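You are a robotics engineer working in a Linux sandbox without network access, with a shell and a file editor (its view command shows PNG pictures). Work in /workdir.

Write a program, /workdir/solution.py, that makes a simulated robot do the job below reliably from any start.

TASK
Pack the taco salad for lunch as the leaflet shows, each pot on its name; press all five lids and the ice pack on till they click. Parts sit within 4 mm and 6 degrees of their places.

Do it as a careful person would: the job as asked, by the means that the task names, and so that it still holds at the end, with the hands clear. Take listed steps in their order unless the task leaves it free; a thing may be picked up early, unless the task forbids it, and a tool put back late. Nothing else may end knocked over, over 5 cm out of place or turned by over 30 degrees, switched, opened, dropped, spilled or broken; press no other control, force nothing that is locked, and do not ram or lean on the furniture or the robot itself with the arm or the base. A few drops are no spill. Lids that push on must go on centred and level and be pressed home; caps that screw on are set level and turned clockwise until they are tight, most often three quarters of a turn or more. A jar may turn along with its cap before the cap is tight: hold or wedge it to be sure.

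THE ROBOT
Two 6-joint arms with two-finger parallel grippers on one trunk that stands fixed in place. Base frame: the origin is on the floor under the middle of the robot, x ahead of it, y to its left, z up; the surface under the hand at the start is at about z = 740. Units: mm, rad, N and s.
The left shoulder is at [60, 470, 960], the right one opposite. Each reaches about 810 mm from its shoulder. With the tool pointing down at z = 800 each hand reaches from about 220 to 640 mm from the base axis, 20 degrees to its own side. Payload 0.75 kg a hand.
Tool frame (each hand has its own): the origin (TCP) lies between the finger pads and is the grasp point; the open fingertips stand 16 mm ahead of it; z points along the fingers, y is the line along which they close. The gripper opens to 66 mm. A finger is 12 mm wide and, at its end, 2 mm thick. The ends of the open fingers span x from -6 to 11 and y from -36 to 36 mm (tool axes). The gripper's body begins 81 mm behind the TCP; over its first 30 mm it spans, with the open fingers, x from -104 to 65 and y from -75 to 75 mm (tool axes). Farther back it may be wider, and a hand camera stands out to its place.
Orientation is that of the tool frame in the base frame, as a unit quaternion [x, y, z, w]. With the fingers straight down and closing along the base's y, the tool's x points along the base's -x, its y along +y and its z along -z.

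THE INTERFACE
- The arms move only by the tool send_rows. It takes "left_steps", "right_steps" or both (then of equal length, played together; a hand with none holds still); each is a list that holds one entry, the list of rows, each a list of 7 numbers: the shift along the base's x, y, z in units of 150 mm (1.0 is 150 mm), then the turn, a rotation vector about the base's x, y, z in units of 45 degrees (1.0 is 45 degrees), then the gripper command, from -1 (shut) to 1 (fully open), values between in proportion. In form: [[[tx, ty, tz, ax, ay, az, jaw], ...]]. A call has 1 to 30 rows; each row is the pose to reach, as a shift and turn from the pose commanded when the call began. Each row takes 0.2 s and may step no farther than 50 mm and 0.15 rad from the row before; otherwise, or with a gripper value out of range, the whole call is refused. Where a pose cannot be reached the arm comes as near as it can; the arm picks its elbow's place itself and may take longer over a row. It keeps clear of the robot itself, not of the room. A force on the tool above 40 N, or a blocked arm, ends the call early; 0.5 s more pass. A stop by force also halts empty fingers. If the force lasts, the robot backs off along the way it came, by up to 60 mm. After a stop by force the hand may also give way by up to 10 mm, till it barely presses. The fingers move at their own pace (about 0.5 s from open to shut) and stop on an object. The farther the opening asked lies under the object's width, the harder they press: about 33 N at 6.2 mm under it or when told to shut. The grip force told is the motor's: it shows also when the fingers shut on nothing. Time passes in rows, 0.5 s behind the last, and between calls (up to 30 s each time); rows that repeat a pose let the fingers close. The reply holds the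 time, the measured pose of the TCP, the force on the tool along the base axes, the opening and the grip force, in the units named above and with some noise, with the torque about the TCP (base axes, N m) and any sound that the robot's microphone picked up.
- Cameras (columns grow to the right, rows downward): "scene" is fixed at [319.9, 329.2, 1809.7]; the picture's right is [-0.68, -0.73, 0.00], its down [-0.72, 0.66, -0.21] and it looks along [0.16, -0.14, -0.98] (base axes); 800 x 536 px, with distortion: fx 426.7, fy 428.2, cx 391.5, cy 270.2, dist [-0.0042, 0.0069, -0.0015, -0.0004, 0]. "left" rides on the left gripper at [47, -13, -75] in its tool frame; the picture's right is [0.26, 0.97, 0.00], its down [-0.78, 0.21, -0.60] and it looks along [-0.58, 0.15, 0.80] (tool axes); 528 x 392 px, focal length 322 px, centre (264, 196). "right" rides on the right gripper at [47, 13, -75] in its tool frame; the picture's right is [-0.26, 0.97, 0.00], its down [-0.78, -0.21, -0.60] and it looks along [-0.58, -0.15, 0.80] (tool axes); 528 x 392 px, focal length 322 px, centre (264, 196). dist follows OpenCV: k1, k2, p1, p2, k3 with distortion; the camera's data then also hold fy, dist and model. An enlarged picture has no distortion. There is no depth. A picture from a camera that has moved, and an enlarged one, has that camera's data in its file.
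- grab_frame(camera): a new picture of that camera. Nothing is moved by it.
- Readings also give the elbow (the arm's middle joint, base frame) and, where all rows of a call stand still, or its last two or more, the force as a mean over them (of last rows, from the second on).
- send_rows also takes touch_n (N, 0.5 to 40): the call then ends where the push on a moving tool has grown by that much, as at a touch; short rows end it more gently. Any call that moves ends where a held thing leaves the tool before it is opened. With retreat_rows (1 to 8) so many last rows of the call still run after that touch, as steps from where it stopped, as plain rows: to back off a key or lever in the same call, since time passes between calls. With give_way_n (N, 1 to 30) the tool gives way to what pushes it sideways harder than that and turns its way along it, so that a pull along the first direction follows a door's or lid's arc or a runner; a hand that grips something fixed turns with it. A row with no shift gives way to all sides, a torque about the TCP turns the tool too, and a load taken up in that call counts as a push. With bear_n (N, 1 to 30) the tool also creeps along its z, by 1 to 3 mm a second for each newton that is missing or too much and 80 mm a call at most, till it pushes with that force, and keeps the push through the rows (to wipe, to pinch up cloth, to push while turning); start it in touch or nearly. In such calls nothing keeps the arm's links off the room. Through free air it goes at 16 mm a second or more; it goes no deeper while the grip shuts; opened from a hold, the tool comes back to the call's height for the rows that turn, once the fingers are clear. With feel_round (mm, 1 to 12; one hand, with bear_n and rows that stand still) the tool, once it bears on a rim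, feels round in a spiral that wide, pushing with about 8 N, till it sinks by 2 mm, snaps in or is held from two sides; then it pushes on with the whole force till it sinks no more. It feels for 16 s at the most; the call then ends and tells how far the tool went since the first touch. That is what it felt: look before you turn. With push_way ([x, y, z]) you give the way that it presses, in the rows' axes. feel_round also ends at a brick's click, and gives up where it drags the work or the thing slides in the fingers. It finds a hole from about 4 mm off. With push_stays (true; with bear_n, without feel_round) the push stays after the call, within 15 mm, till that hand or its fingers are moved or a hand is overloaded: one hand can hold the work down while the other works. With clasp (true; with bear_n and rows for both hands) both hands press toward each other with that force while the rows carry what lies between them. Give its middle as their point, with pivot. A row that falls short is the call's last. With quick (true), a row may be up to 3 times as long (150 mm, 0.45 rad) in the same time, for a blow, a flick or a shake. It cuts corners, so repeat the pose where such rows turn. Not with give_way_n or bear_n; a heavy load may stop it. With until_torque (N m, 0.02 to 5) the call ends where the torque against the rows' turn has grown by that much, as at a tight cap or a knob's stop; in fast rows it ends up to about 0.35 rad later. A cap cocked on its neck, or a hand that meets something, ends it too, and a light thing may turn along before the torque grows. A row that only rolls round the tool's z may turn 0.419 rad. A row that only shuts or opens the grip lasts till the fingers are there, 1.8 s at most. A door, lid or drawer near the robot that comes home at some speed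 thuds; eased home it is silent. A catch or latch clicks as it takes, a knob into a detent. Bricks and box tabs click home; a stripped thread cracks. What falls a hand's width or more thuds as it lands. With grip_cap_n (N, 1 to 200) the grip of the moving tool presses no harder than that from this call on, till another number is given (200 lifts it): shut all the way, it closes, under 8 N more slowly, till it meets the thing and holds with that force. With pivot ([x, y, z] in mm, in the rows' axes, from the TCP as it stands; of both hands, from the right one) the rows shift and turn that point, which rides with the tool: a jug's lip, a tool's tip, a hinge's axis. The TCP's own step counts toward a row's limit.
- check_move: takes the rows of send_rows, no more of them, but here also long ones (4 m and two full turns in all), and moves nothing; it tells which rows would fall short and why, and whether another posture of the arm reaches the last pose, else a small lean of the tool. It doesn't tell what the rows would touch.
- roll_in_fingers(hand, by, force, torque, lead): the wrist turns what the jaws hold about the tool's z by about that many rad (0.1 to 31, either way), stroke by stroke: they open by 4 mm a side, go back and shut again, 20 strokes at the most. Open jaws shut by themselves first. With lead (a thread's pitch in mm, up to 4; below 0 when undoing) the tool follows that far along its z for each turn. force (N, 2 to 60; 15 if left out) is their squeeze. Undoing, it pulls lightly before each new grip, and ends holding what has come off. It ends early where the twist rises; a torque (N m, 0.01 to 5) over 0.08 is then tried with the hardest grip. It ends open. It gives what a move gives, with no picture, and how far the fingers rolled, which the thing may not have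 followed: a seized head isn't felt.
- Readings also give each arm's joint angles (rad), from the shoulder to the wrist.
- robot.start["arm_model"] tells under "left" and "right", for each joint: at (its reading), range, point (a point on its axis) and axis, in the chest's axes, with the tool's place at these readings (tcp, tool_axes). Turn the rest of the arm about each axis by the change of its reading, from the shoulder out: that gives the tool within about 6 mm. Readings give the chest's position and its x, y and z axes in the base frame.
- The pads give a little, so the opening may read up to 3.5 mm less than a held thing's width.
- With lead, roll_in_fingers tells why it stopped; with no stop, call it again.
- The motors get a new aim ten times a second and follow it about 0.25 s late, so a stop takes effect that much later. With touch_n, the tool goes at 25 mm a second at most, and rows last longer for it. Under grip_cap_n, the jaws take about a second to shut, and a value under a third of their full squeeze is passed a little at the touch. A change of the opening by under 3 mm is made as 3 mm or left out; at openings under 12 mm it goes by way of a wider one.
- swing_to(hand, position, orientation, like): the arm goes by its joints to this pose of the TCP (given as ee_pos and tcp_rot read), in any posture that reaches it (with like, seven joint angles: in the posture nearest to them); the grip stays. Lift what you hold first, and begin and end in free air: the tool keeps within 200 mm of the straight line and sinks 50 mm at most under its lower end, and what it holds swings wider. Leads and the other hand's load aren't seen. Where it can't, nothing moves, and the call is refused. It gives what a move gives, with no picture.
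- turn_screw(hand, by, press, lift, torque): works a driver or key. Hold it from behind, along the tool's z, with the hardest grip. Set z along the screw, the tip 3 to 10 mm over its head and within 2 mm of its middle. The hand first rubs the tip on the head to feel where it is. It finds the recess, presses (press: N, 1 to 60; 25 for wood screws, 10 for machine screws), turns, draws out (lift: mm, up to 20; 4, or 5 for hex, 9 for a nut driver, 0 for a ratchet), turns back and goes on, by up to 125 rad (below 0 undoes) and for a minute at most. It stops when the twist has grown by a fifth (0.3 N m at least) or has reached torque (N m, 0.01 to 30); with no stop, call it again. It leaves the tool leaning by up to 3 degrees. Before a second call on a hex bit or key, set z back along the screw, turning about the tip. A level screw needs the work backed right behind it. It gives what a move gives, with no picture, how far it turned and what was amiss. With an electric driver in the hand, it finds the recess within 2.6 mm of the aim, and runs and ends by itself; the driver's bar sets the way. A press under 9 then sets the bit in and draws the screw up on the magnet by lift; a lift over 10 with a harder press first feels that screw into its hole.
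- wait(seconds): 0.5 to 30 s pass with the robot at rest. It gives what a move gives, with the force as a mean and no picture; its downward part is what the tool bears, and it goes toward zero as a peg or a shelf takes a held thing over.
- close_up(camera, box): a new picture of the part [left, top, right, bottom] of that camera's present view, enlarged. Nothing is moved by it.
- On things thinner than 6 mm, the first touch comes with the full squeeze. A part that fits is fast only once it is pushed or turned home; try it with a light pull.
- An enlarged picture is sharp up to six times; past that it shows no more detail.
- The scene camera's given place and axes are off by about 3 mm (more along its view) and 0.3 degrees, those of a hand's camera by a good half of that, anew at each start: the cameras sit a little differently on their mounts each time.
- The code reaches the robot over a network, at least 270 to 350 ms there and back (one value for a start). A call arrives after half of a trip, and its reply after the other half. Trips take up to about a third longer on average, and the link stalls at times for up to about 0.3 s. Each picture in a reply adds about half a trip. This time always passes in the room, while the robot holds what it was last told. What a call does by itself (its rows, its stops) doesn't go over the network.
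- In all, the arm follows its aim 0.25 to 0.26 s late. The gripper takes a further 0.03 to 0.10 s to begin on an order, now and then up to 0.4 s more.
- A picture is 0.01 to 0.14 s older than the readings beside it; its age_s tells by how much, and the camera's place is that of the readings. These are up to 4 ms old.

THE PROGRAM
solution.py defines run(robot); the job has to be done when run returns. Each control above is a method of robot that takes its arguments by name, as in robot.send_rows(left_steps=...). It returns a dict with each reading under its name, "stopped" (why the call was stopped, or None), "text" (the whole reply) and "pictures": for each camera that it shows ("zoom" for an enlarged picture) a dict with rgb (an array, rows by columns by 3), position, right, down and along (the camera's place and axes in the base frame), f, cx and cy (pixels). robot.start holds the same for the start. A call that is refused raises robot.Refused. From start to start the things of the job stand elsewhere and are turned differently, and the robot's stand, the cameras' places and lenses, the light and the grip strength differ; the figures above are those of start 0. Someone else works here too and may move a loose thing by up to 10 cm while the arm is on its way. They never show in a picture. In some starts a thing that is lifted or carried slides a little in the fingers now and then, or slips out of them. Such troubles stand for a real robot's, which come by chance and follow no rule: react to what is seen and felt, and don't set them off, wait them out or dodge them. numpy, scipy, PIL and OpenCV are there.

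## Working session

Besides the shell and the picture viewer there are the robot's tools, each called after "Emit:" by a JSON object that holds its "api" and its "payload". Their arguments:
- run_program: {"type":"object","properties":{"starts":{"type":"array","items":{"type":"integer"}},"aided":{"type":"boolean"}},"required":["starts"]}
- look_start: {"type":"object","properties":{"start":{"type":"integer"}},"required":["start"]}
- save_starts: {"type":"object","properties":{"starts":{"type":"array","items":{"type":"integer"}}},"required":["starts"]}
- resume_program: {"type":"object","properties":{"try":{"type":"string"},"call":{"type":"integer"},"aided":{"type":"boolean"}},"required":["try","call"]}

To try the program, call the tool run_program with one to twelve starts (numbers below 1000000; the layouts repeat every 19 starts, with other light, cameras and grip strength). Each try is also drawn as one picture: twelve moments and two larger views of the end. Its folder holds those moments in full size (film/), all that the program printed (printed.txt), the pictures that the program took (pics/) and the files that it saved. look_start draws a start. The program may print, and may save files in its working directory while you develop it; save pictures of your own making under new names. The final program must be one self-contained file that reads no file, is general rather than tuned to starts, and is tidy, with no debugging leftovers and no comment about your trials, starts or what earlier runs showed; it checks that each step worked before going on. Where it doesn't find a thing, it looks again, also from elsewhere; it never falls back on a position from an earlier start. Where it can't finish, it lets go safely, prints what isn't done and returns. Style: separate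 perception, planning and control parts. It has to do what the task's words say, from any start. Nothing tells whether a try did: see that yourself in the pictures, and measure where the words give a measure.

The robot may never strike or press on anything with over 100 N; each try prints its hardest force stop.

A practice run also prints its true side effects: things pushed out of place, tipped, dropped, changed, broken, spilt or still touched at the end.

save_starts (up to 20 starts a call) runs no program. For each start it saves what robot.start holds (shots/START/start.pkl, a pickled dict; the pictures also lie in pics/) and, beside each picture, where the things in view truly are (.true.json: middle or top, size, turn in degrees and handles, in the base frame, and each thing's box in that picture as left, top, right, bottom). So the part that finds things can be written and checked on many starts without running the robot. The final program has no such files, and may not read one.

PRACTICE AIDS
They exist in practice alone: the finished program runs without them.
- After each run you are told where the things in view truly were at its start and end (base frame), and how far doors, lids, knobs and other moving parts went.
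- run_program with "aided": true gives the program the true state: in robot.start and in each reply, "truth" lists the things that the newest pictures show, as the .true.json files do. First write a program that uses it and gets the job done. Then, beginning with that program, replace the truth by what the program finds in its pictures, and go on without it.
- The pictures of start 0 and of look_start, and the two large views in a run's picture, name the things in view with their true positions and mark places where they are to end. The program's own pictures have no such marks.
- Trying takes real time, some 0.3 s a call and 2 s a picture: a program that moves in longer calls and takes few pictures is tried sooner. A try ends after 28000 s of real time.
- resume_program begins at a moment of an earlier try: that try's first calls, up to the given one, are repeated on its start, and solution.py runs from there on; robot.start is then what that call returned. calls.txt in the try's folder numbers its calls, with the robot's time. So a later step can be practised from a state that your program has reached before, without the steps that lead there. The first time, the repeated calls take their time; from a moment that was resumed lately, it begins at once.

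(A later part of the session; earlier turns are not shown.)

View /workdir/tmp/sheet.png

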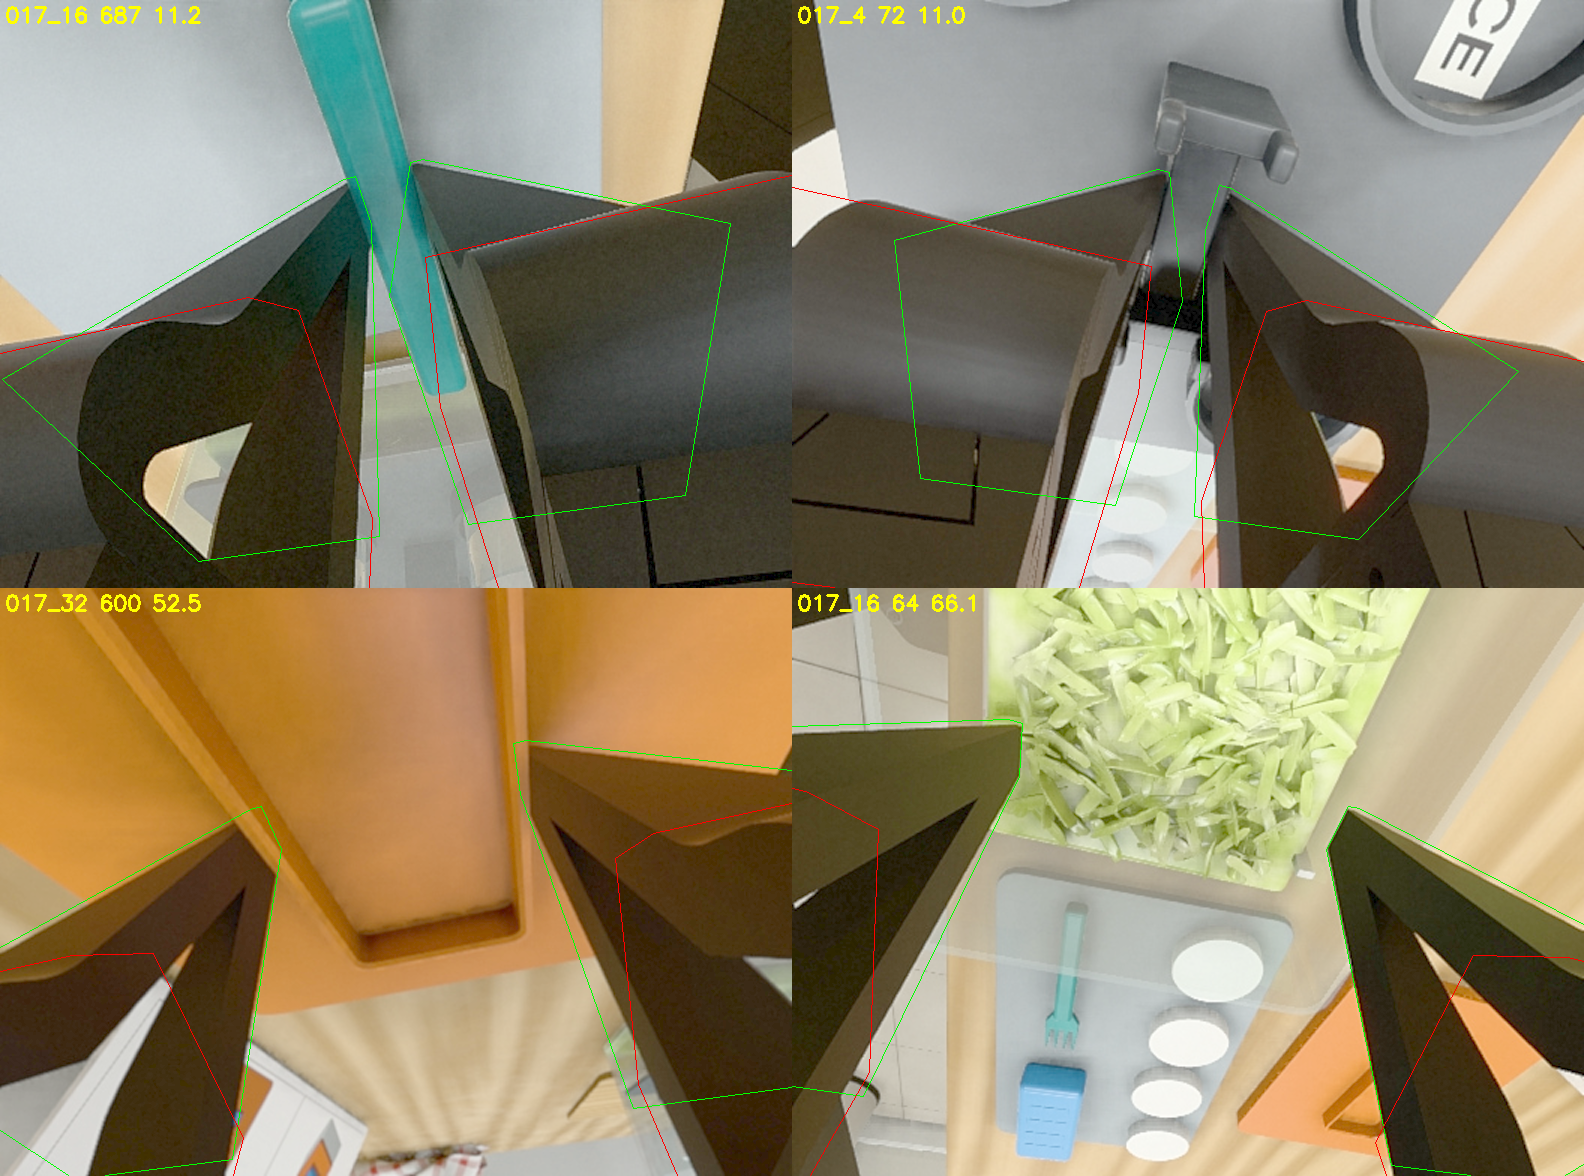

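```bash
cd /workdir && ls && wc -l src/*.py && cat build.sh
```

```text
__pycache__
bat.py
build.sh
core.py
dev.py
exp1.py
exp2.py
explib.py
kin0.py
mock.py
off.py
old
pics
pr.sh
r
runs
sheet.py
shots
solution.py
src
start0
tmp
v.py
vis0.py
  140 src/10_geometry.py
  319 src/20_shapes.py
  184 src/30_fitting.py
  119 src/35_estimation.py
  129 src/40_finding.py
  202 src/45_sight.py
  272 src/50_control.py
  306 src/60_planning.py
  194 src/65_handling.py
  220 src/70_job.py
 2085 total
#!/bin/bash
# ./build.sh            -> final solution.py ; ./build.sh dev exp.py -> with logging and an experiment
cd /workdir; cat src/*.py > core.py
if [ "$1" = dev ]; then cat core.py dev.py $2 > solution.py; else cp core.py solution.py; fi
python3 -c "import ast;ast.parse(open('solution.py').read())"
```

```bash
cd /workdir && cat src/00* src/10_geometry.py src/20_shapes.py 2>/dev/null
```

```text
import itertools
from dataclasses import dataclass, field, replace
from functools import partial

import cv2
import numpy as np
from scipy.linalg import block_diag
from scipy.ndimage import maximum_filter1d
from scipy.spatial.transform import Rotation


class Trouble(Exception):
    """A step went wrong in a way that may be mended by looking again and repeating it."""


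# =====================================================================================================
# Geometry. Poses are 4 x 4 matrices, in mm and rad.
# =====================================================================================================

X, Y, Z = np.eye(3)
DEG = np.pi / 180


def turn(vector):
    """The rotation matrix of a rotation vector."""
    return cv2.Rodrigues(np.asarray(vector, float))[0]


def turn_vector(matrix):
    return Rotation.from_matrix(matrix).as_rotvec()


def pose_of(position=(0, 0, 0), rotation=np.eye(3)):
    pose = np.eye(4)
    pose[:3, :3], pose[:3, 3] = rotation, position
    return pose


def flat_pose(position, yaw=0.0):
    return pose_of(position, turn(Z * yaw))


def spin(yaw):
    return flat_pose((0, 0, 0), yaw)


def inverse(pose):
    return pose_of(-pose[:3, :3].T @ pose[:3, 3], pose[:3, :3].T)


def carry(pose, points):
    return np.asarray(points, float) @ pose[:3, :3].T + pose[:3, 3]


def nudged(pose, step):
    """The pose shifted by step[:3] and turned about its own origin by step[3:], in the outer axes."""
    return pose_of(pose[:3, 3] + step[:3], turn(step[3:]) @ pose[:3, :3])


def step_between(first, second):
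    return np.r_[second[:3, 3] - first[:3, 3], turn_vector(second[:3, :3] @ first[:3, :3].T)]


def lever(pose, point):
    """How a step of the pose, in its own axes, moves something that rides on it at this point."""
    rotation = pose[:3, :3]
    return np.block([[rotation, np.cross(rotation.T, point - pose[:3, 3]).T], [np.zeros((3, 3)), rotation]])


def raised(pose, height):
    return pose_of(pose[:3, 3] + Z * height, pose[:3, :3])


def yaw_of(pose):
    return np.arctan2(pose[1, 0] - pose[0, 1], pose[0, 0] + pose[1, 1])


def tilt_of(pose):
    return np.arccos(np.clip(pose[2, 2], -1, 1))


def levelled(pose):
    return flat_pose(pose[:3, 3], yaw_of(pose))


def apart(first, second):
    """The horizontal distance between two poses."""
    return np.linalg.norm(first[:2, 3] - second[:2, 3])


def unit(vectors):
    return vectors / np.maximum(np.linalg.norm(vectors, axis=-1, keepdims=True), 1e-9)


def wrapped(angle, period=2 * np.pi):
    return (angle + period / 2) % period - period / 2


def angle_about(axis, first, second):
    """The turn about the axis that takes the first vector nearest to the second."""
    return np.arctan2(axis @ np.cross(first, second), first @ second - (axis @ first) * (axis @ second))


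def angle_between(first, second):
    return np.arccos(np.clip(unit(first) @ unit(second), -1, 1))


def orthonormal(matrix):
    left, _, right = np.linalg.svd(np.asarray(matrix, float))
    return left @ right


def hand_rotation(heading, lean):
    """Fingers down, closing across the heading and leaning toward it, with the camera behind them."""
    return turn(Z * heading) @ turn(-Y * lean) @ np.diag([-1.0, 1, -1])


def spread_of(sideways, height, tilt, yaw):
    """The covariance of a pose step, from standard deviations in mm and degrees."""
    return np.diag(np.square([sideways, sideways, height, tilt * DEG, tilt * DEG, yaw * DEG]))


def outline(half_x, half_y, radius, z, centre=(0, 0), spacing=4.0):
    """Points and outward normals round a level rounded rectangle; a circle if all three sizes agree."""
    core = np.array([half_x - radius, half_y - radius])
    points, normals = [], []
    for quarter, signs in enumerate([(1, 1), (-1, 1), (-1, -1), (1, -1)]):
        corner = core * signs
        count = int(round(radius * np.pi / 2 / spacing))
        for angle in (quarter + (np.arange(count) + 0.5) / max(count, 1)) * np.pi / 2:
            normals.append([np.cos(angle), np.sin(angle)])
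            points.append(corner + radius * np.array(normals[-1]))
        normal = np.round([np.cos((quarter + 1) * np.pi / 2), np.sin((quarter + 1) * np.pi / 2)])
        length = 2 * core[quarter % 2]
        count = int(round(length / spacing))
        for share in (np.arange(count) + 0.5) / max(count, 1):
            normals.append(normal)
            points.append(corner + radius * normal + share * length * np.array([-normal[1], normal[0]]))
    points = np.array(points) + centre
    return np.c_[points, np.full(len(points), z)], np.c_[normals, np.zeros(len(points))]


# =====================================================================================================
# The parts and the hand: their sizes and the edges that a camera sees of them.
# A part's frame lies in the middle of its underside, with x along its length.
# =====================================================================================================

TABLE = 740.0
HAND_CAMERA = {
    'left': pose_of([47, -12.6, -75], orthonormal([[0.2569, -0.7759, -0.5761], [0.9664, 0.2061, 0.1534], [0, -0.5962, 0.8028]])),
    'right': pose_of([47, 12.6, -75], orthonormal([[-0.2569, -0.7759, -0.5761], [0.9664, -0.2061, -0.1534], [0, -0.5962, 0.8028]])),
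}
FILLINGS = {'MINCE': (-0.59, 0.2, 0.29), 'BEANS': (-0.87, 0.32, -0.2),
            'TOMATO': (-0.62, 0.81, 0.2), 'CHEESE': (-0.06, 0.04, 0.69)}
FINGER_END = np.array([3.5, 0, 16.0])       # the middle between the fingertips, in the tool frame


@dataclass
class Edges:
    """Points on an edge. The sign tells whether the channel rises or falls outward (0: either); with a
    width the edge is a thin line, and the sign tells whether it is light or dark."""
    points: np.ndarray
    outward: np.ndarray
    along: np.ndarray
    channel: str
    sign: int
    contrast: float
    width: float = 0.0

    def where(self, keep):
        return replace(self, points=self.points[keep], outward=self.outward[keep], along=self.along[keep])


def level_edges(contour, keep, *look):
    points, outward = contour
    keep = np.broadcast_to(keep, len(points))
    return Edges(points[keep], outward[keep], np.cross(Z, outward[keep]), *look)


def straight_edges(start, end, outward, count, *look):
    start, end = np.array(start, float), np.array(end, float)
    points = start + (end - start) * ((np.arange(count) + 0.5) / count)[:, None]
    return Edges(points, np.tile(outward, (count, 1)), np.tile(unit(end - start), (count, 1)), *look)


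def facing(contour, eye):
    """The cosine between a wall's outward normal and the way to the eye."""
    return np.sum(unit(eye - contour[0]) * contour[1], 1)


def side_edges(radius, low, high, eye, count, *look):
    """The two sides of an upright cylinder, as the eye sees them."""
    distance = np.hypot(*eye[:2])
    if distance < 1.3 * radius:
        return []
    angles = np.arctan2(eye[1], eye[0]) + np.arccos(radius / distance) * np.array([1, -1])
    return [straight_edges(radius * normal + Z * low, radius * normal + Z * high, normal, count, *look)
            for normal in np.c_[np.cos(angles), np.sin(angles), [0, 0]]]


def rounded_edges(half, height, radius, centre, eye, *look):
    """The outline of a box with rounded edges, as the eye sees it."""
    edges = []
    for z, up in ((height - radius, 1), (radius, -1)):
        points, outward = outline(half[0] - radius, half[1] - radius, 0, z, centre, 3)
        grazing = unit(np.cross(np.cross(Z, outward), eye - points))
        grazing *= np.sign(np.sum(grazing * outward, 1))[:, None]
        edges.append(level_edges((points + radius * grazing, outward), up * grazing[:, 2] > 0, *look))
    return edges


def finger_hulls(opening):
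    hulls = []
    for side in (1, -1):
        blade = [[x, y, z] for z, xs, thick in ((16, (-2, 9), 2.5), (-44, (-14, 22), 25)) for x in xs for y in (0, thick)]
        carriage = [[x, y, z] for x, z in ((21, -38), (21, -55), (-20, -38), (-20, -55), (12, -29)) for y in (3, 65)]
        hulls += [(np.array(hull) + Y * opening / 2) * [1, side, 1] for hull in (blade, carriage)]
    return hulls


def hand_points(opening):
    """Points on the outside of the hand, in the tool frame."""
    blade = [[3.5 + x * (6 + 0.19 * up), opening / 2 + y * (2 + 0.41 * up), 16 - up]
             for up in np.arange(0, 45, 2.0) for x in (-1, 0, 1) for y in (0, 1)]
    carriage = list(itertools.product(np.linspace(-21, 21, 4), opening / 2 + np.linspace(10, 42, 5), [-34]))
    camera = list(itertools.product([30, 50, 68], np.linspace(0, 35, 3), [-66]))
    body = list(itertools.product(np.linspace(-104, 65, 9), np.linspace(0, 75, 4), [-81]))
    points = np.array(blade + carriage + camera + body)
    return np.vstack([points, points * [1, -1, 1]])


class Fingers:
    """The open fingers, in the tool frame."""

    def __init__(self, opening):
        self.half = opening / 2

    def edges(self, eye):
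        edges = []
        for side in (1, -1):
            y = side * self.half
            edges += [straight_edges([-1.45, y, 16], [8.4, y, 16], -side * Y, 6, 'light', 1, 20),
                      straight_edges([-1.45, y, 16], [-9.85, y, -24], -X - side * Y, 14, 'light', 1, 20),
                      straight_edges([8.4, y + side * 1.3, 16], [16.6, y + side * 18.15, -24], X + Z, 14, 'light', 1, 20)]
        return edges


def outline_distance(points, half, corner):
    """The signed distance from a rounded rectangle, seen from above."""
    beyond = np.abs(points[..., :2]) - half + corner
    return np.linalg.norm(np.maximum(beyond, 0), axis=-1) + np.minimum(beyond.max(-1), 0) - corner


def box_distance(points, half, corner, height, centre=(0, 0), wall=None):
    """The signed distance from an upright box with rounded corners, or from its wall alone."""
    sideways = outline_distance(points[..., :2] - centre, half, corner)
    if wall:
        sideways = np.abs(sideways + wall / 2) - wall / 2
    above = points[..., 2] - height
    return np.hypot(np.maximum(sideways, 0), np.maximum(above, 0)) + np.minimum(np.maximum(sideways, above), 0)


class Shape:
    """A part, bounded by a rounded box."""
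    half = (0.0, 0.0)
    corner = 0.0
    height = 0.0
    turns = (0.0, np.pi)            # the turns about z that leave it looking the same
    colour = None                   # against the table: log brightness, log red / green, log green / blue
    large = False                   # a large part lies flat on the table itself
    least_match = 1.0               # of colour and edges together, out of 2, for it to count as found

    @property
    def face(self):
        """The half sizes, the corner radius and the height of the patch that shows its colour from above."""
        return self.half, self.corner, self.height

    def contour(self, z, inset=0.0, spacing=5.0):
        return outline(self.half[0] - inset, self.half[1] - inset, max(self.corner - inset, 0), z, spacing=spacing)

    def distance(self, points):
        return box_distance(points, self.half, self.corner, self.height)

    def hulls(self, pose):
        return [carry(pose, np.vstack([self.contour(z, spacing=8)[0] for z in (0, self.height)]))]

    def silhouette(self, eye, *look, spacing=5.0):
        """The outline against the background: the top edge on the far side, the bottom one on the near."""
        top, bottom = self.contour(self.height, spacing=spacing), self.contour(0, spacing=spacing)
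        return [level_edges(top, facing(top, eye) < 0, *look), level_edges(bottom, facing(bottom, eye) >= 0, *look)]


class Holder(Shape):
    """The labels read along x."""
    half, corner, height = (95.5, 75.5), 10.5, 2.2
    colour, large = (-0.62, -0.25, -0.44), True
    wells = np.array([[-55, 42], [55, 42], [-55, -42], [55, -42]], float)
    ring_inner, ring_outer, ring_top = 23.5, 26.9, 11.6
    label_half, label_shift, label_z = (21.2, 7.8), 3.0, 2.8
    bar_half, bar_top = (19.0, 5.7), 19.0
    post_x, post_half, cradle_floor, post_top = 22.0, (3.0, 10.5), 30.0, 37.5

    def shows_in_well(self, points, well, eye):
        """Whether the eye sees these points of a label over the ring round it."""
        over_ring = points + (eye - points) * (self.ring_top - self.label_z) / (eye[2] - self.label_z)
        return np.linalg.norm(over_ring[..., :2] - well, axis=-1) < self.ring_inner - 1

    def edges(self, eye):
        edges = self.silhouette(eye, 'light', 1, 12, spacing=7)
        for well in self.wells:
            label = outline(*self.label_half, 0, self.label_z, well + [0, self.label_shift])
            inner = outline(*[self.ring_inner] * 3, self.ring_top, well, 7)
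            outer = outline(*[self.ring_outer] * 3, self.ring_top, well, 7)
            foot = outline(*[self.ring_outer] * 3, self.height, well, 7)
            edges += [level_edges(label, self.shows_in_well(label[0], well, eye), 'light', -1, 25),
                      level_edges(inner, facing(inner, eye) < -0.2, 'light', 1, 4),
                      level_edges(outer, facing(outer, eye) > 0.2, 'light', -1, 4),
                      level_edges(foot, facing(foot, eye) > 0.2, 'light', 1, 4)]
        return edges

    def distance(self, points):
        folded = np.concatenate([np.abs(points[..., :2]), points[..., 2:]], -1)
        return np.min([super().distance(points), box_distance(points, self.bar_half, 0, self.bar_top),
                       box_distance(folded, self.post_half, 0, self.post_top, (self.post_x, 0)),
                       box_distance(folded, [self.ring_outer] * 2, self.ring_outer, self.ring_top, self.wells[1])], 0)


class TubLid(Shape):
    half, corner, height = (104.0, 84.0), 13.3, 11.1
    colour, large = (-0.43, 0.45, 0.85), True
    frame_half, frame_corner, frame_wall, frame_top = (58.45, 26.65), 7.5, 3.0, 21.2

    def frame(self, z, inset=0.0):
        return outline(self.frame_half[0] - inset, self.frame_half[1] - inset, self.frame_corner - inset, z)

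    def edges(self, eye):
        top = self.contour(self.height)
        edges = self.silhouette(eye, 'orange', -1, 15)
        edges.append(level_edges(top, facing(top, eye) > 0.2, 'light', -1, 6))
        for z, sign in ((self.frame_top, -1), (self.height, 1)):
            outer, inner = self.frame(z), self.frame(z, self.frame_wall)
            edges += [level_edges(outer, facing(outer, eye) > 0.2, 'light', sign, 5),
                      level_edges(inner, facing(inner, eye) < -0.2, 'light', -sign, 5)]
        return edges

    def distance(self, points):
        frame = box_distance(points, self.frame_half, self.frame_corner, self.frame_top, wall=self.frame_wall)
        return np.minimum(super().distance(points), frame)


class PotLid(Shape):
    half, corner, height = (26.65, 26.65), 26.65, 11.9
    turns = np.arange(24) * np.pi / 12
    colour = (0.6, -0.2, -0.38)

    def edges(self, eye):
        top, bottom = self.contour(self.height, spacing=2.5), self.contour(0, spacing=4)
        return [level_edges(top, True, 'blue', -1, 15),
                level_edges(bottom, facing(bottom, eye) > 0.25, 'light', 0, 10)]


class Pot(Shape):
    half, corner, height = (23.0, 23.0), 23.0, 41.6
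    turns = PotLid.turns
    face, least_match = ((20.0, 20.0), 20.0, 32.0), 0.75
    wall = 1.4

    def __init__(self, colour):
        self.colour = colour

    def edges(self, eye):
        rim, foot = self.contour(self.height, self.wall / 2, 2.5), self.contour(0.8, spacing=2.5)
        return [level_edges(rim, True, 'blue', 1, 3, self.wall),
                level_edges(foot, facing(foot, eye) > 0.05, 'blue', -1, 6),
                *side_edges(self.half[0], 3, self.height - 3, eye, 10, 'blue', -1, 6)]


class IcePack(Shape):
    half, corner, height = (55.0, 23.0), 5.0, 22.6
    colour = (0.17, -0.71, -0.69)

    def edges(self, eye):
        return rounded_edges(self.half, self.height, self.corner, (0, 0), eye, 'clear', -1, 15)


class Fork(Shape):
    """The tines point along x."""
    half, corner, height = (68.0, 11.0), 2.8, 11.3
    turns = (0.0,)
    colour = (-0.28, -1.29, -0.38)
    face = (68.0, 6.5), 2.8, 7.0
    handle_half, handle_middle = (47.0, 5.5), (-20.5, 0)
    head_half, head_middle, head_top = (20.0, 11.0), (48.0, 0), 3.0

    def edges(self, eye):
        handle = rounded_edges(self.handle_half, self.height, self.corner, self.handle_middle, eye, 'teal', -1, 15)
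        edges = [edge.where(edge.points[:, 0] < 23) for edge in handle]
        for side in (1, -1):
            z = self.head_top / 2 if side * eye[1] > self.half[1] else self.head_top
            corners = np.array([[29.5, 5.7, z], [38, 11, z], [46, 11, z], [66, 10, z]]) * [1, side, 1]
            edges += [straight_edges(start, end, side * Y, 5, 'teal', -1, 15) for start, end in zip(corners, corners[1:])]
        return edges

    def distance(self, points):
        return np.minimum(box_distance(points, self.handle_half, 0, self.height, self.handle_middle),
                          box_distance(points, self.head_half, 0, self.head_top, self.head_middle))

    def hulls(self, pose):
        boxes = (self.handle_half, self.handle_middle, self.height), (self.head_half, self.head_middle, self.head_top)
        return [carry(pose, np.vstack([outline(*half, 0, z, middle)[0] for z in (0, top)])) for half, middle, top in boxes]


class Tub(Shape):
    half, corner, height = (100.0, 80.0), 11.5, 89.7
    colour, large = (0.13, -0.29, 0.22), True
    face = (97.0, 77.0), 10.0, 20.0
    wall = 2.0
    ledge = 34.0                    # the height at which the holder rests

    def edges(self, eye):
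        rim, middle, foot = self.contour(self.height), self.contour(self.height, self.wall / 2), self.contour(0)
        return [level_edges(rim, facing(rim, eye) < -0.1, 'blue', 0, 5),
                level_edges(middle, facing(middle, eye) > 0, 'blue', 1, 5, self.wall),
                level_edges(foot, facing(foot, eye) > 0.1, 'blue', -1, 12)]

    def distance(self, points):
        return box_distance(points, self.half, self.corner, self.height, wall=self.wall)


class Board(Shape):
    corner, height, large = 12.0, 7.0, True

    def __init__(self, half, colour=None):
        self.half, self.colour = half, colour

    def edges(self, eye):
        look = ('light', 0, 5) if self.colour is None else ('clear', -1, 12)
        return self.silhouette(eye, *look, spacing=8)


class Group(Shape):
    """Parts that may hide one another, and others that may hide them, as (shape, pose in the group's frame)."""

    def __init__(self, members, bystanders=()):
        self.members, self.bystanders = members, list(bystanders)

    def edges(self, eye):
        edges = []
        for index, (shape, pose) in enumerate(self.members):
            others = self.members[:index] + self.members[index + 1:] + self.bystanders
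            for edge in shape.edges(carry(inverse(pose), eye)):
                points = carry(pose, edge.points)
                rays = points[:, None] + unit(eye - points)[:, None] * np.arange(2, 60, 4)[:, None]
                seen = np.ones(len(points), bool)
                for other, place in others:
                    seen &= other.distance(carry(inverse(place), rays)).min(1) > 0
                edges.append(replace(edge, points=points, outward=edge.outward @ pose[:3, :3].T,
                                     along=edge.along @ pose[:3, :3].T).where(seen))
        return edges
```

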